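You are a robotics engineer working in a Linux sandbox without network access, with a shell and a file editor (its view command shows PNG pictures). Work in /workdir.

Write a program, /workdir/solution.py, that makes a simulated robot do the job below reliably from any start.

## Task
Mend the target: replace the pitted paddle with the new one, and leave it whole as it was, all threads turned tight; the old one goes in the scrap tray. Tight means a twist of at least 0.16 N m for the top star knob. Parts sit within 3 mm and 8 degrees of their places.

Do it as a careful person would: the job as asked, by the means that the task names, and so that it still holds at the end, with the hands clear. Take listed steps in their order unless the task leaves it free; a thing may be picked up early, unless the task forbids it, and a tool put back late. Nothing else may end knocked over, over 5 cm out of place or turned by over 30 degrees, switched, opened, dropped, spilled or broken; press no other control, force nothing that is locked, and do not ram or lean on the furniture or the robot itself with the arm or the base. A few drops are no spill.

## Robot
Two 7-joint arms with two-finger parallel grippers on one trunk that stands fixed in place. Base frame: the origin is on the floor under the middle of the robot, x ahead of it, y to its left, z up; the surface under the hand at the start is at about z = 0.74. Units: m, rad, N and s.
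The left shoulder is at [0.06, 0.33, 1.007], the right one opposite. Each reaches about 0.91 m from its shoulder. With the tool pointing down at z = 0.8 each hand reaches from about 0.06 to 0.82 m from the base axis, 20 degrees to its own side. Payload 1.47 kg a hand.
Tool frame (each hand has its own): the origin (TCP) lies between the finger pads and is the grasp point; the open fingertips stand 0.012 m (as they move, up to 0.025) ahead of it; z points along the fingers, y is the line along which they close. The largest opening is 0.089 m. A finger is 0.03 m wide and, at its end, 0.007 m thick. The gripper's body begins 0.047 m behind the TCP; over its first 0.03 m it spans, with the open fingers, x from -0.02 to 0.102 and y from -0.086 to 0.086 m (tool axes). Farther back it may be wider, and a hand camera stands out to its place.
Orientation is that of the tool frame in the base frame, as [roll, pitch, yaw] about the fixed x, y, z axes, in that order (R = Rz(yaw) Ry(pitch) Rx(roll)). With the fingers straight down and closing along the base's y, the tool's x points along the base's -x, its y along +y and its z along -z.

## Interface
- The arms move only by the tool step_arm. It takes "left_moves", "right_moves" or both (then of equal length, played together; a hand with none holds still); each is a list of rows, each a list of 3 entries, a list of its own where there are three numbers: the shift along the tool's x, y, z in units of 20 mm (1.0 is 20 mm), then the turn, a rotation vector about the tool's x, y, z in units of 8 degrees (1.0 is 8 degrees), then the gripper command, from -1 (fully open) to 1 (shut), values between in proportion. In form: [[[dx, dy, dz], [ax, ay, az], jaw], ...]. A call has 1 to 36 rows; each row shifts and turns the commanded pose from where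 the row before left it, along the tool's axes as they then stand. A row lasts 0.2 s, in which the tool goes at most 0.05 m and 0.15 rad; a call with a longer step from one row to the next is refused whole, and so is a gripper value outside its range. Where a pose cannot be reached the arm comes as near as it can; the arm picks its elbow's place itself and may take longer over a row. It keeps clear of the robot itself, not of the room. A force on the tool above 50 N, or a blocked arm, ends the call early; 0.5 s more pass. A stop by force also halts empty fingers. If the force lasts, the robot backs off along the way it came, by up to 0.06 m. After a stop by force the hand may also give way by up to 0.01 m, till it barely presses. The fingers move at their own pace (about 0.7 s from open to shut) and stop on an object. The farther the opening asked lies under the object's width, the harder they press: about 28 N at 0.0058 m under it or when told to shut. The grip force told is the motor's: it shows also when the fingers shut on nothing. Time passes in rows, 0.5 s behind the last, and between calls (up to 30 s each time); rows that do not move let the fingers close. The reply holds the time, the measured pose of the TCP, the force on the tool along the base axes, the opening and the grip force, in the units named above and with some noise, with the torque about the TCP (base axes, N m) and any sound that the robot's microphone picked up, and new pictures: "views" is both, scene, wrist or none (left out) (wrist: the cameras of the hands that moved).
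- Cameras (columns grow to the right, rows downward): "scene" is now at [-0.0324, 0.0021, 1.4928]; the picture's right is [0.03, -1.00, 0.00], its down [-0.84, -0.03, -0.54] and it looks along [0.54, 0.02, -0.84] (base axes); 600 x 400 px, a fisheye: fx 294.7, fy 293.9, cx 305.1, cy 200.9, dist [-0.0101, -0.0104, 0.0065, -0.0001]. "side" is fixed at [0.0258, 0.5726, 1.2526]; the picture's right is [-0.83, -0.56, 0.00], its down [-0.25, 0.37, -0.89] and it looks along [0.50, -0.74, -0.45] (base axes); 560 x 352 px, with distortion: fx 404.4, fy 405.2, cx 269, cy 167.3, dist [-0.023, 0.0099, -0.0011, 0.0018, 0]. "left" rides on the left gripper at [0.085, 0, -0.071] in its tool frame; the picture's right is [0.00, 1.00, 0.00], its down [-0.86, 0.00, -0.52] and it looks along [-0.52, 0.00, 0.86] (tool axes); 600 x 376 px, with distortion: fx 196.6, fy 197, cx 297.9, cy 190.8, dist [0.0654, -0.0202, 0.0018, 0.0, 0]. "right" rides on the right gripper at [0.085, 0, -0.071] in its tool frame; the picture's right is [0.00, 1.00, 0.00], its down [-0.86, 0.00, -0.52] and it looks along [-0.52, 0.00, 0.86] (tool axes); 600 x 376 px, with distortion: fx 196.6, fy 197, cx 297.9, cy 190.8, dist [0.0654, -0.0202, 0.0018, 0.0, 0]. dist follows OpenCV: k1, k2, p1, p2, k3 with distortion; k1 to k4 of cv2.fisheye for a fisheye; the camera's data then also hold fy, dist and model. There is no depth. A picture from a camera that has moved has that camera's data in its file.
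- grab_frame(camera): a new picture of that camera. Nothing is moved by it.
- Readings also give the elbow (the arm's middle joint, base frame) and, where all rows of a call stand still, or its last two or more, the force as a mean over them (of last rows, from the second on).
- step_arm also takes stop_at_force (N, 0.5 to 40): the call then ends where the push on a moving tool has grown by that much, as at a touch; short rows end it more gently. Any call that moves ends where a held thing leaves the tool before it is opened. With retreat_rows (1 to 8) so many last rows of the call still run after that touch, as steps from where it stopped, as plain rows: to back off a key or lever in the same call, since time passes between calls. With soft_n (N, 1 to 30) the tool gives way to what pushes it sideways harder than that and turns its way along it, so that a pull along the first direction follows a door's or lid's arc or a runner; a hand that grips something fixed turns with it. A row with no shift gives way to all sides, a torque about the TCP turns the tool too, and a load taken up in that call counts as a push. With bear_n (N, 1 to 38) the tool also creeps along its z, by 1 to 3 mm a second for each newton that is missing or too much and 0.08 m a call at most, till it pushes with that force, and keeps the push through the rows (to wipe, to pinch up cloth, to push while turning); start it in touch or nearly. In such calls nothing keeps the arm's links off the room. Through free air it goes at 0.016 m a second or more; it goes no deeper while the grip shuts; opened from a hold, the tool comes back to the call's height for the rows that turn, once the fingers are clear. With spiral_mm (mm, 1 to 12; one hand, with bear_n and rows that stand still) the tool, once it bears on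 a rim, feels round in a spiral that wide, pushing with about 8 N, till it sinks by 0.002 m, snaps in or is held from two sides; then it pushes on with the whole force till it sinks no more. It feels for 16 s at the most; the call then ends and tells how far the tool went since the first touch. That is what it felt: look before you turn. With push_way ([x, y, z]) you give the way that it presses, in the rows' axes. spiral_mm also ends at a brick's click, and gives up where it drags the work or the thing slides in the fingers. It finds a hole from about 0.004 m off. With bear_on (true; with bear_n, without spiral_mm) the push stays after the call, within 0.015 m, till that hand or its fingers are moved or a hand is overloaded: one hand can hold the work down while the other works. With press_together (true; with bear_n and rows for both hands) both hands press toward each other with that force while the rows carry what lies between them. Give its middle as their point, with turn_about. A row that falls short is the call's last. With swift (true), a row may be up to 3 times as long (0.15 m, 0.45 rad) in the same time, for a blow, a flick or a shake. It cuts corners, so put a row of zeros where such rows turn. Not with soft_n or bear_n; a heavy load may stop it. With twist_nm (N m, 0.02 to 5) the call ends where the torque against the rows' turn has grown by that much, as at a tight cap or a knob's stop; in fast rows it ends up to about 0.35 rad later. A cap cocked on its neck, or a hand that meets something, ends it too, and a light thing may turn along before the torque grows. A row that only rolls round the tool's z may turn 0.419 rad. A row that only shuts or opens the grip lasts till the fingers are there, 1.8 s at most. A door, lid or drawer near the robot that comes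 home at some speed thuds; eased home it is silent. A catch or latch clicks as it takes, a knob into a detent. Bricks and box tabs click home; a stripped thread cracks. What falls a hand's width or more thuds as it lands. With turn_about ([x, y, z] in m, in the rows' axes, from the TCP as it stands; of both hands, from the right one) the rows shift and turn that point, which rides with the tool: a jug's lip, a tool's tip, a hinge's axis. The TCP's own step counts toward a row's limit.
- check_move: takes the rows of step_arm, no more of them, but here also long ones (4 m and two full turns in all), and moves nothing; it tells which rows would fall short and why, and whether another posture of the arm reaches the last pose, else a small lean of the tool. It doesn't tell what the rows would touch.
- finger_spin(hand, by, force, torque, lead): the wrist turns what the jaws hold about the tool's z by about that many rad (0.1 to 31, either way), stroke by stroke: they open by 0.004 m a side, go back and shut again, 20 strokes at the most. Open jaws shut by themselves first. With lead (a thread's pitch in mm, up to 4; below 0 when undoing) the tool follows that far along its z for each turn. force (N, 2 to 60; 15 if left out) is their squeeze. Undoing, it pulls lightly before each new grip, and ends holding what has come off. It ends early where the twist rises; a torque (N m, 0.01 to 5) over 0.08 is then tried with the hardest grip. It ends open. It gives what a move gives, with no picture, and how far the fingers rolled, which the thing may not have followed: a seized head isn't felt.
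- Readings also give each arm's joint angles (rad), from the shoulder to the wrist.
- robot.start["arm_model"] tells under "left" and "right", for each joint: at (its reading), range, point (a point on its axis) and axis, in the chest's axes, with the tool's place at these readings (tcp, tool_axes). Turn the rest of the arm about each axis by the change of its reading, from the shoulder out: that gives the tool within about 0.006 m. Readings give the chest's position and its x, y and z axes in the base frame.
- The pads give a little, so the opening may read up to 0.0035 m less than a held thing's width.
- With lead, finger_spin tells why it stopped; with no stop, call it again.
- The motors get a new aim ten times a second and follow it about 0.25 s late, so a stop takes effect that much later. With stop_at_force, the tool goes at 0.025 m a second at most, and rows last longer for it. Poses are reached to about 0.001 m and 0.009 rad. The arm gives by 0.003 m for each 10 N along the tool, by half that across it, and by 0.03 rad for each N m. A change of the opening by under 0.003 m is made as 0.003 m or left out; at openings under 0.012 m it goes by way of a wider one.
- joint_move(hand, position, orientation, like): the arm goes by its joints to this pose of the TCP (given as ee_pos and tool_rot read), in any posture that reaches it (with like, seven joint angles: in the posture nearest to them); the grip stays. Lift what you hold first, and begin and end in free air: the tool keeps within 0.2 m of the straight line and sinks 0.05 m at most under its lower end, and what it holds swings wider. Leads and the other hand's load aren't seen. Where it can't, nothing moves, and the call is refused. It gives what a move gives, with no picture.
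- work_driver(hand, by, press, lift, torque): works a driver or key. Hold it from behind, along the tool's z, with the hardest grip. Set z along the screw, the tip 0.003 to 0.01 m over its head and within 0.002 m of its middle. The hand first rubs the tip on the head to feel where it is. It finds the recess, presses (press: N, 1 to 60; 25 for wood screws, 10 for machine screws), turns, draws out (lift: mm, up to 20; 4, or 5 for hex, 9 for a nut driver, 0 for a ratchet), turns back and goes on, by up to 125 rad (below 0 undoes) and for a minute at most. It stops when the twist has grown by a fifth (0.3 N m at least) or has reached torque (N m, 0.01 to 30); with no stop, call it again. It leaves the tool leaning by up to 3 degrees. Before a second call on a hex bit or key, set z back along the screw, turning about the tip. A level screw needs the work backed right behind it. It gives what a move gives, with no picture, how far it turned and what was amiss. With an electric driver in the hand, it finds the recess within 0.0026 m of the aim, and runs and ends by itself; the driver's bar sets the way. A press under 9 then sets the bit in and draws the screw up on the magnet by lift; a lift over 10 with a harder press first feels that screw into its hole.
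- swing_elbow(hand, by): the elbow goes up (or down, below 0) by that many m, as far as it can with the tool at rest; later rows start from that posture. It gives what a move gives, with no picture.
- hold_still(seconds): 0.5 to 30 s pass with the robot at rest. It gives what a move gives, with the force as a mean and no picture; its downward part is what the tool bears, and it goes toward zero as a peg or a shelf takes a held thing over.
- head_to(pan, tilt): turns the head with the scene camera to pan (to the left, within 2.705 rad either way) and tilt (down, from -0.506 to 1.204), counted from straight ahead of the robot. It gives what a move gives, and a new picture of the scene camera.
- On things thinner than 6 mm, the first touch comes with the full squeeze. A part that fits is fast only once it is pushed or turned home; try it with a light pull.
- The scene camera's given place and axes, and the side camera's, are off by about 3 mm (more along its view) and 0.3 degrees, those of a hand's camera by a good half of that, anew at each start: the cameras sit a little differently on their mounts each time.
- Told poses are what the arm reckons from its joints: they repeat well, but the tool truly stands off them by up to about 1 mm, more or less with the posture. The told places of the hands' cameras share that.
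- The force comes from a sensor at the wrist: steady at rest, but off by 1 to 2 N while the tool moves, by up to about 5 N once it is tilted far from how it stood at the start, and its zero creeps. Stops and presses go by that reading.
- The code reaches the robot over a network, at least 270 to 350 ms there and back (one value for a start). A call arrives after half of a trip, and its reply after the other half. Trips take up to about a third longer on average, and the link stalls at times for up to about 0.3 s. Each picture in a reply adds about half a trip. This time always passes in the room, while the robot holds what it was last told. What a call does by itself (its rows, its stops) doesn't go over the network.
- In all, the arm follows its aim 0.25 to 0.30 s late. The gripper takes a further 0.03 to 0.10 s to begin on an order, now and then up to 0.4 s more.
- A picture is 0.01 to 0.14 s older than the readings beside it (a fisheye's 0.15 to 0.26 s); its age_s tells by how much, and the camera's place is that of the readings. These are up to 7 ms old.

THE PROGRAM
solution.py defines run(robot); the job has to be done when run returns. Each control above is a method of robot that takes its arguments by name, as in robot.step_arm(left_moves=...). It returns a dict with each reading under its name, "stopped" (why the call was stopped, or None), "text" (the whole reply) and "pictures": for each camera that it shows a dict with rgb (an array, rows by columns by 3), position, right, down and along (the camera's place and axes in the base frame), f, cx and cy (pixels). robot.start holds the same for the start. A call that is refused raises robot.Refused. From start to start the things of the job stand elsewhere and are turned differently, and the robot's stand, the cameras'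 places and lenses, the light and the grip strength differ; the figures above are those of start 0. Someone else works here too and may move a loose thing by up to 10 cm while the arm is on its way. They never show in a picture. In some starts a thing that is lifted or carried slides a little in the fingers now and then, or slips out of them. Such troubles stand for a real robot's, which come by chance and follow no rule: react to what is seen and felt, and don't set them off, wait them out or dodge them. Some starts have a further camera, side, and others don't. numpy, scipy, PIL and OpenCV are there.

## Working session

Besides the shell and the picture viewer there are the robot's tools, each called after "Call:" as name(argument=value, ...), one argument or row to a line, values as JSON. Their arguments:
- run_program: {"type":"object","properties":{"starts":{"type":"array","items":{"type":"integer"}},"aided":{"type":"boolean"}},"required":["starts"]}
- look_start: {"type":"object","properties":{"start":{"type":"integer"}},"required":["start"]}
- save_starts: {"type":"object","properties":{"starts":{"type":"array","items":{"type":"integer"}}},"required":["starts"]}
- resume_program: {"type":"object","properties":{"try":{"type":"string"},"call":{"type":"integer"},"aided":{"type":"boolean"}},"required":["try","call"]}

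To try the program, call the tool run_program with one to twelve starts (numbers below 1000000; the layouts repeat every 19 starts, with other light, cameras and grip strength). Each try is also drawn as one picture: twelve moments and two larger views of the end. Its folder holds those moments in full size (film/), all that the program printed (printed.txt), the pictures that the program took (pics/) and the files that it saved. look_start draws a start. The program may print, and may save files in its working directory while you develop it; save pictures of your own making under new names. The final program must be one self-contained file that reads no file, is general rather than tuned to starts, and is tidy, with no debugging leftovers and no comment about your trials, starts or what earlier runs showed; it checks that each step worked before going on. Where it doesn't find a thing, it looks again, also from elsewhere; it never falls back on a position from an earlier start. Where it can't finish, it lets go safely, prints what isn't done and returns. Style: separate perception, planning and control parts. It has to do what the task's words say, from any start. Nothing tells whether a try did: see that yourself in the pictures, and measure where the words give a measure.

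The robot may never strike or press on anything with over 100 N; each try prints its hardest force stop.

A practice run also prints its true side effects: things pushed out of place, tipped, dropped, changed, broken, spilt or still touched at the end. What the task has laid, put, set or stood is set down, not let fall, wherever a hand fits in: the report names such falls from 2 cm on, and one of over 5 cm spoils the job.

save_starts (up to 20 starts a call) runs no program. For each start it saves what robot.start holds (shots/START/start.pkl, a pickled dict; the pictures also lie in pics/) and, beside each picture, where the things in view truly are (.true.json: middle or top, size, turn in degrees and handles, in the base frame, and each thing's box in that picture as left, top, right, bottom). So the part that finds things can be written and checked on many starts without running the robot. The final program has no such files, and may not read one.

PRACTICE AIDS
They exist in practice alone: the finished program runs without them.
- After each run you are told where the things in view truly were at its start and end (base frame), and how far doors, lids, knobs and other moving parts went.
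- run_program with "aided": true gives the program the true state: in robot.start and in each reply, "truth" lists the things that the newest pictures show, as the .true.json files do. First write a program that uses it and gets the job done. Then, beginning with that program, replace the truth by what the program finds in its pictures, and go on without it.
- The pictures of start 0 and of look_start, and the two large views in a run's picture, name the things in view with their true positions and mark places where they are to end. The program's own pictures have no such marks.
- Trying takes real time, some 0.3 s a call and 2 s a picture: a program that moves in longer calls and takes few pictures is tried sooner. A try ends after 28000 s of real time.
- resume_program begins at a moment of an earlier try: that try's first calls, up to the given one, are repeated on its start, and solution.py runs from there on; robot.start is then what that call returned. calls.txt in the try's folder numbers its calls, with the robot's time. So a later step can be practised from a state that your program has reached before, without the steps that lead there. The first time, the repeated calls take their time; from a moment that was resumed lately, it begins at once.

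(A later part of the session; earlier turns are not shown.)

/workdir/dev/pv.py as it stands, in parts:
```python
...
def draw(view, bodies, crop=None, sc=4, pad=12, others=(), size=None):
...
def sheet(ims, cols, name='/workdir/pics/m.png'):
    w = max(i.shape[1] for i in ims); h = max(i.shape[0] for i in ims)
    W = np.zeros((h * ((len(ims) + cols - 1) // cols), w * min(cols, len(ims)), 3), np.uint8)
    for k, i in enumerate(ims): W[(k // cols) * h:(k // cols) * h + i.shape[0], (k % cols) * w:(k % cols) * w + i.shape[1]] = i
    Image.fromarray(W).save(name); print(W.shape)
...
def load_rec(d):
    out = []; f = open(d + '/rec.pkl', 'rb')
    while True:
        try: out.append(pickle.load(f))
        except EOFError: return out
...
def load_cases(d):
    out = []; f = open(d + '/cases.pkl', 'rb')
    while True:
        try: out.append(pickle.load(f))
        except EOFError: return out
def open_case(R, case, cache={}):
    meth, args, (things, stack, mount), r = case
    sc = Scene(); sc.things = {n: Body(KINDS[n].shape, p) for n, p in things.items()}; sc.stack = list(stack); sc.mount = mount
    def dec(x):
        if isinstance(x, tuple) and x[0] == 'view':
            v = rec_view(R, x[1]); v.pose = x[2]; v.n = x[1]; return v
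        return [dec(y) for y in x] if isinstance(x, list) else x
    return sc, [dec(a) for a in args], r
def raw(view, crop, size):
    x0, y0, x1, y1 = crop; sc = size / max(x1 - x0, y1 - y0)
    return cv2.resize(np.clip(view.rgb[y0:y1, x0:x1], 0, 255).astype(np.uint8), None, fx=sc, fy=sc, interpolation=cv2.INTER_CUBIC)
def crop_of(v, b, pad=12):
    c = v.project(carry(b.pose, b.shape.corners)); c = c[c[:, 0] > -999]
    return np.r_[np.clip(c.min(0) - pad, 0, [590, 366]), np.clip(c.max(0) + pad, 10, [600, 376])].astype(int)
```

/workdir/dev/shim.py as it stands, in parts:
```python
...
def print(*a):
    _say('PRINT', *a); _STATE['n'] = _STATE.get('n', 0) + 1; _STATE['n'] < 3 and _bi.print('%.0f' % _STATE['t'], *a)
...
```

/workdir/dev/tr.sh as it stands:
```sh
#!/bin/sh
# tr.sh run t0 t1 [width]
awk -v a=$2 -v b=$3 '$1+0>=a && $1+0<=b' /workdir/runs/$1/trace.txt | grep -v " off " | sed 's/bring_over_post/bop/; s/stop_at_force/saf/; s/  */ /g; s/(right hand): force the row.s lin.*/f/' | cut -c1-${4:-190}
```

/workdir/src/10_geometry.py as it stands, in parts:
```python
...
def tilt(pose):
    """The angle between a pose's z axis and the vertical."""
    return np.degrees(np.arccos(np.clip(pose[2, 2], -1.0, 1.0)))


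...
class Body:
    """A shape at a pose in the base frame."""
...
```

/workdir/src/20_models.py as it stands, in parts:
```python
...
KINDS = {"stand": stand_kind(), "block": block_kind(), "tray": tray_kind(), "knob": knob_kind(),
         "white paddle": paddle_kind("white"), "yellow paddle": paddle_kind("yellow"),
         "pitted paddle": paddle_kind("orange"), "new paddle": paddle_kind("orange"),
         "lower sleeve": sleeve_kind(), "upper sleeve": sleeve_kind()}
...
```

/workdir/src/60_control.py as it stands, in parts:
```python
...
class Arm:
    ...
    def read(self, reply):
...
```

Call:
run_program(
  starts=[50,55,42,46],
  aided=true,
)

```text
start 50: the program ran to its end; ended at 739 s after 312 calls; force stops 0; side effects: none; picture: runs/022_start50/film.png
truly, at the start (base frame, m): target stand middle [0.532, -0.103, 0.826], turned -55.0 degrees; white paddle middle [0.555, -0.136, 0.789], turned -55.0 degrees; brass sleeve middle [0.532, -0.103, 0.813], turned -55.0 degrees; new paddle middle [0.453, -0.315, 0.773], turned -105.0 degrees; brass sleeve middle [0.532, -0.102, 0.861], turned -55.0 degrees; yellow paddle middle [0.555, -0.136, 0.884], turned -55.0 degrees; top star knob middle [0.532, -0.103, 0.914], turned -55.0 degrees; pitted paddle middle [0.509, -0.07, 0.836], turned 125.0 degrees; scrap tray top [0.535, 0.14, 0.744], turned -90.0 degrees; scrap tray middle [0.535, 0.14, 0.755], turned -90.0 degrees; wooden peg block middle [0.51, -0.311, 0.765], turned -90.0 degrees
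truly, at the end (base frame, m): target stand middle [0.532, -0.103, 0.826], turned -55.0 degrees; white paddle middle [0.555, -0.136, 0.788], turned -55.0 degrees; brass sleeve middle [0.532, -0.103, 0.813], turned -56.0 degrees; new paddle middle [0.513, -0.068, 0.837], turned 118.0 degrees; brass sleeve middle [0.532, -0.103, 0.861], turned 155.0 degrees; yellow paddle middle [0.553, -0.138, 0.884], turned -60.0 degrees; top star knob middle [0.446, 0.036, 0.754], turned -7.0 degrees; pitted paddle middle [0.54, 0.145, 0.763], turned 45.0 degrees; scrap tray top [0.536, 0.145, 0.744], turned -92.0 degrees; patch pack middle [0.445, -0.43, 0.749], turned -86.0 degrees; wooden peg block middle [0.51, -0.311, 0.765], turned -90.0 degrees; mop box middle [0.545, -0.43, 0.748], turned -86.0 degrees; mailer left inner wall middle [0.48, -0.558, 0.741], turned to 0.0 degrees (shut 90.0, open 0.0)
truly, parts that move: mailer left inner wall turns from 90 (shut) to 0 (open) degrees: 0 at the start, 0 to 0 on the way, 0 at the end; mailer left wall top turns from 90 (shut) to 0 (open) degrees: 0 at the start, 0 to 0 on the way, 0 at the end; mailer left back ear turns from 90 (shut) to 0 (open) degrees: 0 at the start, 0 to 0 on the way, 0 at the end; mailer left outer wall turns from 90 (shut) to 0 (open) degrees: -0 at the start, -0 to -0 on the way, -0 at the end
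374 Trying to put back the sleeve: the upper sleeve had fallen over and has to be picked up anew
474 Trying to screw the knob on tight: the fingers did not get hold of the knob

start 55: the program ran to its end; ended at 560 s after 237 calls; force stops 0; side effects: none; picture: runs/022_start55/film.png
truly, at the start (base frame, m): target stand middle [0.47, -0.083, 0.826], turned -70.0 degrees; white paddle middle [0.484, -0.121, 0.789], turned -70.0 degrees; brass sleeve middle [0.47, -0.083, 0.813], turned -70.0 degrees; new paddle middle [0.332, -0.107, 0.759], turned 151.0 degrees; brass sleeve middle [0.47, -0.082, 0.861], turned -70.0 degrees; yellow paddle middle [0.484, -0.121, 0.884], turned -70.0 degrees; top star knob middle [0.47, -0.083, 0.914], turned -70.0 degrees; pitted paddle middle [0.457, -0.045, 0.837], turned 110.0 degrees; scrap tray top [0.385, 0.14, 0.744], turned -90.0 degrees; scrap tray middle [0.385, 0.14, 0.755], turned -90.0 degrees; wooden peg block middle [0.39, -0.27, 0.765], turned -90.0 degrees
truly, at the end (base frame, m): target stand middle [0.47, -0.083, 0.826], turned -70.0 degrees; white paddle middle [0.484, -0.12, 0.788], turned -70.0 degrees; brass sleeve middle [0.471, -0.083, 0.813], turned -70.0 degrees; new paddle middle [0.458, -0.044, 0.836], turned 108.0 degrees; brass sleeve middle [0.321, -0.042, 0.748], turned 129.0 degrees; yellow paddle middle [0.293, -0.003, 0.746], turned 5.0 degrees; top star knob middle [0.282, 0.041, 0.754], turned 29.0 degrees; pitted paddle middle [0.384, 0.145, 0.763], turned 56.0 degrees; scrap tray top [0.385, 0.141, 0.744], turned -91.0 degrees; patch pack middle [0.295, -0.43, 0.749], turned -86.0 degrees; mop box middle [0.395, -0.43, 0.748], turned -86.0 degrees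; wooden peg block middle [0.39, -0.27, 0.765], turned -90.0 degrees; mailer left inner wall middle [0.33, -0.558, 0.741], turned to 0.0 degrees (shut 90.0, open 0.0); mailer left wall top middle [0.33, -0.59, 0.741], turned to 0.0 degrees (shut 90.0, open 0.0); mailer left outer wall middle [0.33, -0.622, 0.741], turned to -0.0 degrees (shut 90.0, open 0.0)
truly, parts that move: mailer left inner wall turns from 90 (shut) to 0 (open) degrees: 0 at the start, 0 to 0 on the way, 0 at the end; mailer left wall top turns from 90 (shut) to 0 (open) degrees: 0 at the start, 0 to 0 on the way, 0 at the end; mailer left outer wall turns from 90 (shut) to 0 (open) degrees: -0 at the start, -0 to -0 on the way, -0 at the end; mailer left lid wing turns from 90 (shut) to 0 (open) degrees: 0 at the start, 0 to 0 on the way, 0 at the end; mailer left back ear turns from 90 (shut) to 0 (open) degrees: 0 at the start, 0 to 0 on the way, 0 at the end
352 Trying to put back the sleeve: the fingers did not get hold of the upper sleeve
390 Trying to put back the sleeve: there is no room to grip the upper sleeve

start 42: the program ran to its end; ended at 435 s after 173 calls; force stops 0; side effects: tree knob on the floor; picture: runs/022_start42/film.png
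truly, at the start (base frame, m): target stand middle [0.395, -0.177, 0.826], turned -94.0 degrees; white paddle middle [0.392, -0.217, 0.789], turned -94.0 degrees; brass sleeve middle [0.395, -0.177, 0.813], turned -94.0 degrees; new paddle middle [0.576, -0.223, 0.759], turned -43.0 degrees; brass sleeve middle [0.395, -0.176, 0.861], turned -94.0 degrees; yellow paddle middle [0.392, -0.217, 0.884], turned -94.0 degrees; top star knob middle [0.395, -0.177, 0.914], turned -94.0 degrees; pitted paddle middle [0.398, -0.136, 0.837], turned 86.0 degrees; scrap tray top [0.435, 0.04, 0.744], turned -90.0 degrees; mop box middle [0.445, -0.53, 0.748], turned -86.0 degrees; wooden peg block middle [0.44, -0.37, 0.765], turned -90.0 degrees; patch pack middle [0.345, -0.53, 0.749], turned -86.0 degrees; mailer left inner wall middle [0.38, -0.658, 0.741], turned to 0.0 degrees (shut 90.0, open 0.0); mailer left wall top middle [0.38, -0.69, 0.741], turned to 0.0 degrees (shut 90.0, open 0.0); scrap tray middle [0.435, 0.04, 0.755], turned -90.0 degrees; mailer left back ear middle [0.464, -0.73, 0.741], turned to 0.0 degrees (shut 90.0, open 0.0)
truly, at the end (base frame, m): target stand middle [0.395, -0.177, 0.826], turned -94.0 degrees; white paddle middle [0.392, -0.217, 0.789], turned -94.0 degrees; brass sleeve middle [0.395, -0.177, 0.813], turned -94.0 degrees; new paddle middle [0.576, -0.223, 0.759], turned -43.0 degrees; brass sleeve middle [0.395, -0.176, 0.861], turned -94.0 degrees; yellow paddle middle [0.392, -0.217, 0.884], turned -94.0 degrees; top star knob middle [0.58, -0.439, 0.016], turned 57.0 degrees; pitted paddle middle [0.398, -0.136, 0.836], turned 86.0 degrees; scrap tray top [0.435, 0.04, 0.744], turned -90.0 degrees; wooden peg block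 middle [0.44, -0.37, 0.765], turned -90.0 degrees; patch pack middle [0.345, -0.53, 0.749], turned -86.0 degrees; mop box middle [0.445, -0.53, 0.748], turned -86.0 degrees
truly, parts that move: mailer left inner wall turns from 90 (shut) to 0 (open) degrees: 0 at the start, 0 to 0 on the way, 0 at the end; mailer left wall top turns from 90 (shut) to 0 (open) degrees: 0 at the start, 0 to 0 on the way, 0 at the end; mailer left back ear turns from 90 (shut) to 0 (open) degrees: 0 at the start, 0 to 0 on the way, 0 at the end; mailer left outer wall turns from 90 (shut) to 0 (open) degrees: -0 at the start, -0 to -0 on the way, -0 at the end; mailer left lid wing turns from 90 (shut) to 0 (open) degrees: 0 at the start, 0 to 0 on the way, 0 at the end; mailer left front ear turns from 90 (shut) to 0 (open) degrees: -0 at the start, -0 to -0 on the way, -0 at the end
309 Trying to take off the yellow paddle: the knob is not to be found
425 Trying to take off the yellow paddle: the right arm did not get where it was sent

start 46: the program ran to its end; ended at 776 s after 330 calls; force stops 0; side effects: none; picture: runs/022_start46/film.png
truly, at the start (base frame, m): target stand middle [0.478, -0.116, 0.826], turned -94.0 degrees; white paddle middle [0.475, -0.157, 0.789], turned -94.0 degrees; brass sleeve middle [0.478, -0.116, 0.813], turned -94.0 degrees; new paddle middle [0.61, -0.265, 0.759], turned -34.0 degrees; brass sleeve middle [0.478, -0.116, 0.861], turned -94.0 degrees; yellow paddle middle [0.475, -0.157, 0.884], turned -94.0 degrees; top star knob middle [0.478, -0.116, 0.914], turned -94.0 degrees; pitted paddle middle [0.481, -0.076, 0.837], turned 86.0 degrees; scrap tray top [0.535, 0.09, 0.744], turned -90.0 degrees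; scrap tray middle [0.535, 0.09, 0.755], turned -90.0 degrees
truly, at the end (base frame, m): target stand middle [0.477, -0.116, 0.826], turned -95.0 degrees; white paddle middle [0.474, -0.155, 0.789], turned -95.0 degrees; brass sleeve middle [0.477, -0.115, 0.813], turned -95.0 degrees; new paddle middle [0.481, -0.075, 0.836], turned 85.0 degrees; brass sleeve middle [0.478, -0.115, 0.861], turned -93.0 degrees; yellow paddle middle [0.474, -0.156, 0.884], turned -94.0 degrees; top star knob middle [0.477, -0.116, 0.914], turned 106.0 degrees; pitted paddle middle [0.537, 0.093, 0.763], turned 42.0 degrees; scrap tray top [0.535, 0.09, 0.744], turned -90.0 degrees; patch pack middle [0.445, -0.48, 0.749], turned -86.0 degrees; wooden peg block middle [0.53, -0.319, 0.765], turned -106.0 degrees; mop box middle [0.545, -0.48, 0.748], turned -86.0 degrees
truly, parts that move: mailer left inner wall turns from 90 (shut) to 0 (open) degrees: 0 at the start, 0 to 0 on the way, 0 at the end; mailer left wall top turns from 90 (shut) to 0 (open) degrees: 0 at the start, 0 to 0 on the way, 0 at the end; mailer left back ear turns from 90 (shut) to 0 (open) degrees: 0 at the start, 0 to 0 on the way, 0 at the end; mailer left outer wall turns from 90 (shut) to 0 (open) degrees: -0 at the start, -0 to -0 on the way, -0 at the end; mailer left front ear turns from 90 (shut) to 0 (open) degrees: -0 at the start, -0 to -0 on the way, -0 at the end
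326 Trying to put back the sleeve: the upper sleeve is not where it was
398 Trying to put back the sleeve: the upper sleeve had fallen over and has to be picked up anew
```

```bash
cd /workdir; grep -h "DROP\|PRINT" runs/022_start{50,55,42,46}/trace.txt | cut -c1-170; dev/tr.sh 022_start50 335 400 | grep -v "refine.* 0\.[0-5]\|refine stand"
```

```text
 173.2 DROP knob 0.1 [([0.444, 0.036, 0.754], -6.0, 61)] [ 0.42  -0.156  0.754]
 236.4 DROP upper sleeve 0.03 [([0.392, -0.01, 0.748], 37.0, 90)] [ 0.396 -0.036  0.751]
 373.9 PRINT Trying to put back the sleeve: the upper sleeve had fallen over and has to be picked up anew
 473.8 PRINT Trying to screw the knob on tight: the fingers did not get hold of the knob
 519.9 PRINT Trying to screw the knob on tight: there is no room to grip the knob
 549.9 PRINT Trying to screw the knob on tight: there is no room to grip the knob
 583.3 PRINT Trying to screw the knob on tight: there is no room to grip the knob
 628.9 PRINT Trying to screw the knob on tight: the fingers did not get hold of the knob
 667.6 PRINT Trying to screw the knob on tight: there is no room to grip the knob
 699.1 PRINT Trying to screw the knob on tight: there is no room to grip the knob
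 731.0 PRINT Trying to screw the knob on tight: there is no room to grip the knob
 738.5 PRINT Not done: screw the knob on tight; check the target
 171.0 DROP knob 0.03 [([0.282, 0.041, 0.754], 29.0, 180)] [ 0.336 -0.012  0.754]
 238.7 DROP upper sleeve 0.06 [([0.322, -0.042, 0.748], 129.0, 90)] [ 0.276 -0.156  0.751]
 352.4 PRINT Trying to put back the sleeve: the fingers did not get hold of the upper sleeve
 390.1 PRINT Trying to put back the sleeve: there is no room to grip the upper sleeve
 418.5 PRINT Trying to put back the sleeve: there is no room to grip the upper sleeve
 446.7 PRINT Trying to put back the sleeve: there is no room to grip the upper sleeve
 472.7 PRINT Trying to put back the sleeve: there is no room to grip the upper sleeve
 500.2 PRINT Trying to put back the sleeve: there is no room to grip the upper sleeve
 528.7 PRINT Trying to put back the sleeve: there is no room to grip the upper sleeve
 555.0 PRINT Trying to put back the sleeve: there is no room to grip the upper sleeve
 559.3 PRINT Not done: put back the sleeve; put back the yellow paddle; screw the knob on tight; check the target
 199.2 DROP knob 0.06 [([0.58, -0.439, 0.016], 57.0, 90)] [ 0.288 -0.156  0.754]
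 308.7 PRINT Trying to take off the yellow paddle: the knob is not to be found
 424.8 PRINT Trying to take off the yellow paddle: the right arm did not get where it was sent
 427.6 PRINT Trying to take off the yellow paddle: the right arm did not get where it was sent
 428.9 PRINT Trying to take off the yellow paddle: the right arm did not get where it was sent
 430.0 PRINT Trying to take off the yellow paddle: the right arm did not get where it was sent
 431.1 PRINT Trying to take off the yellow paddle: the right arm did not get where it was sent
 432.2 PRINT Trying to take off the yellow paddle: the right arm did not get where it was sent
 433.3 PRINT Trying to take off the yellow paddle: the right arm did not get where it was sent
 435.2 PRINT Not done: take off the yellow paddle; drop sleeve; put the pitted paddle in the scrap tray; put on the new paddle; put back the sleeve; put back the yellow p
 167.5 DROP knob 0.03 [([0.395, 0.061, 0.754], -18.0, 180)] [0.384 0.    0.754]
 233.8 DROP upper sleeve 0.06 [([0.346, 0.076, 0.748], 180.0, 90)] [0.384 0.    0.751]
 326.1 PRINT Trying to put back the sleeve: the upper sleeve is not where it was
 398.3 PRINT Trying to put back the sleeve: the upper sleeve had fallen over and has to be picked up anew
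 521.3 PRINT Trying to screw the knob on tight: the knob had fallen over and has to be picked up anew
 528.7 PRINT Trying to screw the knob on tight: there is no room to grip the knob
 602.7 PRINT Trying to screw the knob on tight: the knob had fallen over and has to be picked up anew
 336.3 #141 close_on.go_above.travel r 5 [ 0.3869 -0.0033 0.9861] F [0.1, 0.1, -0.2] Tz 0.0 w 0.036 
 336.3 grasp upper sleeve cost 0.5 open 0.036 [-0.0235 -0.0001 0.0114] yaw -230 room 0.0021
 343.1 #143 hover.go_above.travel r 26 [ 0.4205 -0.0427 0.9866] F [-0.4, -0.2, -0.1] Tz -0.03 w 0.036 
 345.2 #144 close_on.hover.move r 6 [ 0.4194 -0.0427 0.8237] F [-0.1, -0.2, 0.0] Tz -0.03 w 0.036 
 345.2 grasp upper sleeve clutter 0.0250 cost 0.0 open 0.036 [-0.0226 -0.0001 0.0113] yaw -232 room 0.0021
 347.3 #146 close_on.hover.move r 1 [ 0.4124 -0.0352 0.807 ] F [0.1, 0.1, -0.1] Tz 0.01 w 0.036 
 350.0 #147 close_on.reach_for.feel r 9 {'saf': 4} [ 0.4001 -0.019 0.772 ] F [-0.1, 0.0, 0.2] Tz -0.01 w 0.036 
 351.3 #148 close_on.reach_for.grip r 1 [ 0.3998 -0.0192 0.7718] F [0.0, 0.2, 0.1] Tz 0.0 w 0.0168 
 353.2 #149 pick.lift.feel r 5 {'saf': 5} [ 0.3994 -0.0191 0.7916] F [-0.2, 0.1, -0.5] Tz -0.01 w 0.0168 
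 355.5 #150 lift.go_above.travel r 7 [ 0.4004 -0.019 0.9863] F [-0.2, -0.2, -0.2] Tz -0.03 w 0.0168 
 359.1 #151 park.go_above.travel r 13 [ 0.3903 -0.0129 0.9861] F [0.1, -0.2, -0.4] Tz 0.02 w 0.0168 
 359.1 grip_on upper sleeve change [-0.3 -0.4 0.2 -0. -1.5 -0. ] share 0.91 at [ 0.41 -0.024 0.972] err [ 1.7 -0.7 0.8] yaw -30.0/83 tilt 10.2/170
 361.1 #153 set_down.go_above.travel r 1 [ 0.3898 -0.0138 0.9858] F [0.2, -0.2, -0.2] Tz 0.01 w 0.0168 
 363.0 #154 set_down.lower.move r 5 [ 0.3899 -0.0137 0.8236] F [0.4, -0.2, -0.5] Tz -0.01 w 0.0168 
 365.9 #155 set_down.lower.feel r 10 {'saf': 3} [ 0.3898 -0.0137 0.777 ] F [0.4, 0.0, -0.1] Tz -0.02 w 0.0168 
 368.1 #156 set_down.lower.feel r 11 {'saf': 2} [ 0.3895 -0.0142 0.7676] F [0.4, -0.2, 0.2] Tz 0.01 w 0.0168 STOP 7 f
 369.4 #157 leave.let_go.grip r 1 [ 0.3895 -0.0142 0.7676] F [0.1, -0.2, -0.1] Tz 0.02 w 0.0356 
 371.1 #158 lower.leave.move r 3 [0.3554 0.0058 0.7985] F [0.3, 0.0, -0.1] Tz -0.02 w 0.0356 
 373.9 #160 leave.go_above.travel r 7 [0.356 0.0057 0.985 ] F [0.4, -0.2, -0.3] Tz 0.0 w 0.0356 
 373.9 PRINT Trying to put back the sleeve: the upper sleeve had fallen over and has to be picked up anew
 381.8 #161 look_near.view_from.travel r 35 [ 0.4345 -0.0895 0.9849] F [0.2, 0.0, 0.0] Tz 0.01 w 0.0356 
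 384.1 #163 look_near.view_from.travel r 4 [0.384 0.041 0.9848] F [0.0, -0.6, 0.0] Tz -0.01 w 0.0356 
 384.1 grasp upper sleeve cost 0.2 open 0.036 [0. 0. 0.0223] yaw -68 room 0.0097
 388.7 #165 close_on.go_above.travel r 11 [ 0.4086 -0.0241 0.9849] F [-0.1, 0.1, 0.0] Tz 0.0 w 0.0356 
 388.7 grasp upper sleeve cost 0.0 open 0.036 [0. 0. 0.0223] yaw -68 room 0.0098
 391.6 #167 close_on.hover.move r 6 [ 0.4086 -0.0256 0.8341] F [0.0, 0.0, -0.3] Tz 0.0 w 0.0356 
 391.6 grasp upper sleeve clutter 0.0250 cost 0.0 open 0.036 [0. 0. 0.0223] yaw -67 room 0.0082
 393.8 #169 close_on.hover.move r 1 [ 0.4085 -0.0255 0.8126] F [0.3, -0.1, 0.0] Tz 0.0 w 0.0356 
 396.4 #170 close_on.reach_for.feel r 8 {'saf': 4} [ 0.4083 -0.0252 0.7726] F [-0.1, 0.0, -0.3] Tz 0.0 w 0.0356 
 397.9 #171 close_on.reach_for.grip r 1 [ 0.4084 -0.0253 0.7728] F [0.0, -0.1, -0.3] Tz 0.0 w 0.0172 
 399.8 #172 pick.lift.feel r 5 {'saf': 5} [ 0.4082 -0.0252 0.7924] F [0.2, -0.2, -0.6] Tz 0.0 w 0.0172 
```

```bash
cd /workdir; dev/tr.sh 022_start50 450 525 | grep -v "refine.* 0\.[0-5]\|refine stand" | cut -c1-170; echo; dev/tr.sh 022_start55 330 392 | grep -v "refine.* 0\.[0-5]\|refine stand"| cut -c1-170; echo; dev/tr.sh 022_start42 418 430 330| grep -v "refine.* 0\.[0-5]\|refine stand"
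```

```text
 450.2 #198 put_on.slide_on.seek_hole r 5 {'bear_n': 4, 'spiral_mm': 1.5} [ 0.5322 -0.1027 0.917 ] F [1.4, 0.3, -1.3] Tz 0.0 w 0.02 the right tool went since the first to
 451.4 #199 put_on.slide_on.feel r 3 {'saf': 3} [ 0.5321 -0.1027 0.917 ] F [0.0, -0.1, -1.2] Tz -0.01 w 0.02 STOP 2 f
 454.7 #200 put_on.slide_on.seek_hole r 5 {'bear_n': 7, 'spiral_mm': 1.5} [ 0.5315 -0.1026 0.907 ] F [-0.2, 0.4, 1.3] Tz 0.0 w 0.02 the right tool went since the first to
 456.1 #201 put_on.slide_on.feel r 1 {'saf': 3} [ 0.5318 -0.1026 0.907 ] F [-0.4, 0.4, 0.3] Tz 0.0 w 0.02 STOP 1 f
 457.9 #203 leave.let_go.grip r 1 [ 0.5318 -0.1026 0.907 ] F [-0.3, 0.0, 0.0] Tz -0.01 w 0.0384 
 459.5 #204 put_on.leave.move r 3 [ 0.5328 -0.1033 0.9579] F [-0.2, -0.1, -0.4] Tz -0.01 w 0.0384 
 461.0 #205 leave.go_above.travel r 3 [ 0.5327 -0.1039 0.9851] F [-0.2, 0.1, 0.1] Tz 0.0 w 0.0384 
 461.0 ===== put back the yellow paddle True
 461.0 grasp knob cost 1.7 open 0.039 [ 0.0005 0.0049 -0.0152] yaw -308 room 0.0016
 464.6 #207 close_on.go_above.travel r 10 [0.4459 0.0277 0.9859] F [0.3, 0.0, -0.1] Tz 0.0 w 0.0384 
 464.6 grasp knob cost 1.5 open 0.039 [ 0.0004 0.005 -0.0152] yaw -306 room 0.0025
 467.7 #209 close_on.hover.move r 6 [0.4268 0.0052 0.8235] F [-0.1, 0.1, 0.1] Tz -0.01 w 0.0384 
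 467.7 grasp knob clutter 0.1000 cost 1.5 open 0.039 [ 0.0005 0.0049 -0.0152] yaw -306 room 0.0026
 470.0 #211 close_on.hover.move r 1 [0.4328 0.013 0.8073] F [0.0, -0.1, 0.0] Tz 0.02 w 0.0384 
 472.5 #212 close_on.reach_for.feel r 8 {'saf': 4} [0.4448 0.0278 0.7722] F [0.1, -0.3, 0.0] Tz 0.03 w 0.0384 
 473.8 #213 close_on.reach_for.grip r 1 [0.4448 0.0278 0.7726] F [0.3, -0.1, 0.3] Tz 0.03 w 0.0364 
 473.8 PRINT Trying to screw the knob on tight: the fingers did not get hold of the knob
 475.1 #214 recover.grip r 1 [0.4448 0.0278 0.7725] F [0.1, -0.1, 0.0] Tz 0.03 w 0.0396 
 477.0 #215 recover.feel r 36 {'saf': 6} [0.4427 0.0301 0.7862] F [-1.4, 2.2, -0.9] Tz 0.03 w 0.0392 STOP 5 f
 485.1 #216 recover.feel r 36 {'saf': 9} [0.4447 0.0271 0.9654] F [0.0, 0.1, -0.1] Tz 0.01 w 0.0396 
 486.8 #217 recover.feel r 4 {'saf': 9} [0.4444 0.027 0.9853] F [0.0, 0.1, -0.1] Tz 0.0 w 0.0396 
 494.9 #218 survey.view_from.travel r 36 [ 0.333 -0.3216 1.0877] F [0.3, -0.2, 0.3] Tz -0.01 w 0.0396 
 496.6 #219 survey.view_from.travel r 4 [ 0.321 -0.3603 1.0998] F [0.1, 0.3, 0.0] Tz 0.0 w 0.0396 
 499.8 #221 survey.view_from.travel r 9 [ 0.3307 -0.0003 1.1002] F [0.3, 0.1, -0.1] Tz 0.01 w 0.0396 
 505.6 #223 survey.view_from.travel r 22 [ 0.5404 -0.0607 1.0991] F [0.2, 0.1, 0.0] Tz -0.01 w 0.0396 
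 508.9 #225 survey.view_from.travel r 9 [ 0.551 -0.4201 1.0989] F [-0.3, 0.0, 0.0] Tz -0.01 w 0.0396 
 516.8 #227 look_near.view_from.travel r 25 [ 0.4785 -0.0288 0.9847] F [0.2, -0.3, -0.1] Tz 0.0 w 0.0396 
 519.9 #229 look_near.view_from.travel r 4 [0.4233 0.0993 0.9844] F [0.0, 0.0, 0.2] Tz 0.0 w 0.0396 
 519.9 PRINT Trying to screw the knob on tight: there is no room to grip the knob

 334.7 #136 put_on.slide_on.seek_hole r 5 {'bear_n': 7, 'spiral_mm': 1.5} [ 0.47 -0.0829 0.8655] F [1.7, -0.1, 1.2] Tz 0.03 w 0.0201 the right tool went since the first t
 335.8 #137 put_on.slide_on.feel r 1 {'saf': 3} [ 0.4699 -0.0829 0.8682] F [1.3, 0.3, -1.2] Tz 0.0 w 0.0201 
 337.7 #139 leave.let_go.grip r 1 [ 0.4699 -0.0828 0.8688] F [0.4, 0.3, 0.1] Tz 0.0 w 0.0384 
 339.1 #140 put_on.leave.move r 3 [ 0.4694 -0.0842 0.9194] F [0.3, 0.2, 0.2] Tz 0.0 w 0.0384 
 340.8 #141 leave.go_above.travel r 4 [ 0.4696 -0.084 0.9858] F [0.2, 0.3, 0.1] Tz 0.01 w 0.0384 
 340.8 ===== put on the new paddle True
 340.8 grasp upper sleeve cost 0.0 open 0.036 [0. 0. 0.0223] yaw -89 room 0.0031
 343.2 #143 close_on.go_above.travel r 4 [ 0.3217 -0.0413 0.985 ] F [0.5, 0.2, -0.2] Tz 0.0 w 0.0351 
 343.2 grasp upper sleeve cost 0.0 open 0.036 [0. 0. 0.0223] yaw -89 room 0.0033
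 346.1 #145 close_on.hover.move r 6 [ 0.3205 -0.0403 0.8302] F [0.4, 0.3, 0.4] Tz 0.0 w 0.0351 
 346.1 grasp upper sleeve clutter 0.0132 cost 0.0 open 0.036 [0. 0. 0.0223] yaw -90 room 0.0029
 348.4 #147 close_on.hover.move r 1 [ 0.3207 -0.0401 0.8107] F [0.3, 0.2, 0.2] Tz 0.0 w 0.0351 
 350.9 #148 close_on.reach_for.feel r 8 {'saf': 4} [ 0.3209 -0.0402 0.7709] F [0.2, 0.4, 0.3] Tz 0.0 w 0.0351 
 352.4 #149 close_on.reach_for.grip r 1 [ 0.3208 -0.0403 0.7708] F [0.1, 0.2, 0.4] Tz 0.01 w 0.0276 
 352.4 PRINT Trying to put back the sleeve: the fingers did not get hold of the upper sleeve
 353.6 #150 recover.grip r 1 [ 0.3208 -0.0403 0.7708] F [0.3, 0.3, 0.2] Tz 0.01 w 0.0363 
 361.7 #151 recover.feel r 36 {'saf': 6} [ 0.3206 -0.0405 0.9506] F [0.4, 0.2, -0.1] Tz 0.0 w 0.0363 
 363.9 #152 recover.feel r 7 {'saf': 6} [ 0.3204 -0.0406 0.9856] F [0.4, 0.3, 0.1] Tz 0.0 w 0.0363 
 366.8 #153 survey.view_from.travel r 10 [ 0.3199 -0.3605 1.0996] F [0.2, 0.5, 0.5] Tz 0.0 w 0.0363 
 370.7 #155 survey.view_from.travel r 9 [ 0.3297 -0.0011 1.1002] F [0.2, 0.2, 0.0] Tz 0.0 w 0.0363 
 377.3 #157 survey.view_from.travel r 22 [ 0.5392 -0.0601 1.0998] F [0.3, 0.1, 0.1] Tz 0.01 w 0.0363 
 380.4 #159 survey.view_from.travel r 9 [ 0.5504 -0.4194 1.0991] F [0.3, 0.3, -0.2] Tz 0.0 w 0.0363 
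 387.9 #161 look_near.view_from.travel r 26 [ 0.3531 -0.1035 0.9844] F [0.5, 0.0, 0.1] Tz 0.01 w 0.0363 
 390.1 #163 look_near.view_from.travel r 4 [0.2874 0.0197 0.985 ] F [0.7, 0.0, 0.2] Tz 0.01 w 0.0363 
 390.1 PRINT Trying to put back the sleeve: there is no room to grip the upper sleeve

 421.7 #164 look_near.view_from.travel r 11 [0.0769 0.0265 0.9847] F [0.4, 0.0, 0.2] Tz -0.02 w 0.052 
 424.8 #166 look_near.view_from.travel r 4 [0.1483 0.0649 0.9848] F [0.3, 0.0, 0.7] Tz -0.01 w 0.052 right hand out of reach, approached as far as the arm can: row 3 (row 3: the arm would meet the robot's body; short by 0.023 m and
 427.6 #167 look_near.view_from.travel r 10 [ 0.287 -0.1831 0.9849] F [0.5, 0.2, 0.4] Tz -0.01 w 0.052 right hand out of reach, approached as far as the arm can: row 9 (row 9: joint 1, 7 at its end (1 is at the shoulder); short by 0.
 428.9 #168 look_near.view_from.travel r 2 [ 0.2882 -0.1826 0.9851] F [0.6, 0.2, 0.3] Tz -0.01 w 0.052 right hand out of reach, approached as far as the arm can: row 1 (row 1: joint 1, 7 at its end (1 is at the shoulder); short by 0.
 430.0 #169 look_near.view_from.travel r 2 [ 0.2891 -0.1825 0.985 ] F [0.3, 0.0, 0.1] Tz -0.01 w 0.052 right hand out of reach, approached as far as the arm can: row 1 (row 1: joint 1, 7 at its end (1 is at the shoulder); short by 0.
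```

```bash
cd /workdir; dev/tr.sh 022_start55 238 262 | grep "refine upper" | cut -c1-130; dev/tr.sh 022_start55 343 347 | grep "refine upper" | cut -c1-130; dev/tr.sh 022_start50 173 200 | grep "refine knob" | cut -c1-130;  dev/tr.sh 022_start50 464 468 | grep "refine knob" | cut -c1-130; cat > /tmp/t.py <<'E'
exec(open('/workdir/dev/pv.py').read())
ims=[]
for d,name,n in (('runs/022_start55','upper sleeve',[142,144]),('runs/022_start50','knob',[208,210]),('runs/022_start46','knob',None)):
    R=load_rec(d); C=[c for c in load_cases(d) if c[0]=='refine' and c[1][0]==name and len(c[1][2])==2 and c[1][2][1][2][2,3]<0.95]
    for c in C[:2 if n is None else 1]:
        sc,(name,pose,views,*_),r=open_case(R,c); b=Body(KINDS[name].shape,r[0]); print(r[1],tilt(r[0]))
        for v in views: ims+=[raw(v,crop_of(v,b,16),240),draw(v,[b],size=240,pad=16)]
sheet(ims,4)
E
python3 /tmp/t.py
```

```text
 247.3 refine upper sleeve 2 0.00 at [ 0.471 -0.082 0.861] err [ 0.1 1.2 48.2] yaw -60.0/-70 tilt 0.0/0
 247.3 refine upper sleeve 2 0.00 at [ 0.471 -0.082 0.922] err [ 0.1 1.2 109.2] yaw -60.0/-70 tilt 0.0/0
 247.3 refine upper sleeve 2 0.69 at [ 0.323 -0.04 0.747] err [ 0.9 1.7 -0.9] yaw 137.9/129 tilt 3.4/90
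 247.3 refine upper sleeve 2 0.70 at [ 0.323 -0.04 0.748] err [ 0.7 1.6 -0.2] yaw 0.6/129 tilt 4.8/90
 247.3 refine upper sleeve 2 0.43 at [0.312 0.009 0.747] err [-9.9 50.5 -0.6] yaw 50.1/129 tilt 3.3/90
 247.3 refine upper sleeve 2 0.44 at [0.312 0.009 0.747] err [-9.5 50.8 -1. ] yaw 139.0/129 tilt 5.1/90
 247.3 refine upper sleeve 2 0.61 at [ 0.321 -0.042 0.747] err [-0.6 0.3 -0.6] yaw 81.8/129 tilt 89.0/90
 247.3 refine upper sleeve 2 0.64 at [ 0.321 -0.042 0.747] err [-0.8 0.5 -0.8] yaw 33.5/129 tilt 89.5/90
 247.3 refine upper sleeve 2 0.00 at [0.316 0.01 0.744] err [-6. 52.4 -3.8] yaw -166.5/129 tilt 92.0/90
 247.3 refine upper sleeve 2 0.00 at [ 0.409 -0.312 0.748] err [ -61.7 -228.6 -64.5] yaw 61.0/-70 tilt 89.7/0
 343.2 refine upper sleeve 1 0.59 at [ 0.321 -0.04 0.748] err [-1. 1.7 -0.3] yaw 0.7/129 tilt 5.9/90
 346.1 refine upper sleeve 2 0.58 at [ 0.321 -0.04 0.748] err [-1.2 1.9 0.2] yaw 0.4/129 tilt 7.6/90
 177.5 refine knob 2 0.27 at [ 0.533 -0.103 0.915] err [ 89.4 -139.3 160.7] yaw -15.7/-6 tilt 0.1/61
 177.5 refine knob 2 0.28 at [ 0.533 -0.104 0.929] err [ 89.4 -140.2 174.8] yaw -27.0/-6 tilt 1.0/61
 177.5 refine knob 2 0.67 at [0.445 0.033 0.751] err [ 1. -2.9 -3.1] yaw 124.7/-6 tilt 6.4/61
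 177.5 refine knob 2 0.67 at [0.445 0.033 0.751] err [ 1. -2.9 -3.1] yaw 124.7/-6 tilt 6.4/61
 177.5 refine knob 2 0.16 at [ 0.282 -0.129 0.75 ] err [-161.6 -165.4 -3.5] yaw 119.4/-6 tilt 1.7/61
 177.5 refine knob 2 0.10 at [ 0.278 -0.096 0.753] err [-166.3 -132.2 -0.9] yaw 90.4/-6 tilt 0.4/61
 177.5 refine knob 2 0.73 at [0.449 0.033 0.756] err [ 5.2 -3.1 2.1] yaw -37.8/-6 tilt 173.5/61
 177.5 refine knob 2 0.73 at [0.449 0.033 0.756] err [ 5.2 -3.1 2.1] yaw -37.8/-6 tilt 173.5/61
 177.5 refine knob 2 0.00 at [ 0.289 -0.196 0.754] err [-155.2 -231.9 -0.2] yaw -70.2/-6 tilt 179.5/61
 177.5 refine knob 2 0.16 at [ 0.268 -0.029 0.754] err [-175.7 -64.6 0.5] yaw -135.6/-6 tilt 178.5/61
 177.5 refine knob 2 0.58 at [0.448 0.032 0.755] err [ 4.3 -4. 0.9] yaw -127.3/-6 tilt 80.1/61
 177.5 refine knob 2 0.67 at [0.444 0.031 0.757] err [ 0.4 -5.1 3.3] yaw 39.7/-6 tilt 100.0/61
 177.5 refine knob 2 0.47 at [ 0.324 -0.278 0.753] err [-120.4 -313.8 -0.9] yaw -11.3/-6 tilt 87.2/61
 177.5 refine knob 2 0.46 at [ 0.324 -0.117 0.753] err [-120. -152.9 -1. ] yaw 81.3/-6 tilt 87.0/61
 464.6 refine knob 1 0.71 at [0.448 0.034 0.756] err [ 4.1 -1.9 2.4] yaw -36.4/-6 tilt 174.0/61
 467.7 refine knob 2 0.57 at [0.448 0.034 0.758] err [ 4.2 -2.3 3.6] yaw -36.2/-6 tilt 173.6/61
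0.5830009338775489 7.574487196889272
0.5690424019393039 173.610453713891
0.9426061136071086 179.12764891521422
0.9725658592340634 88.01871959548494
(960, 960, 3)
```

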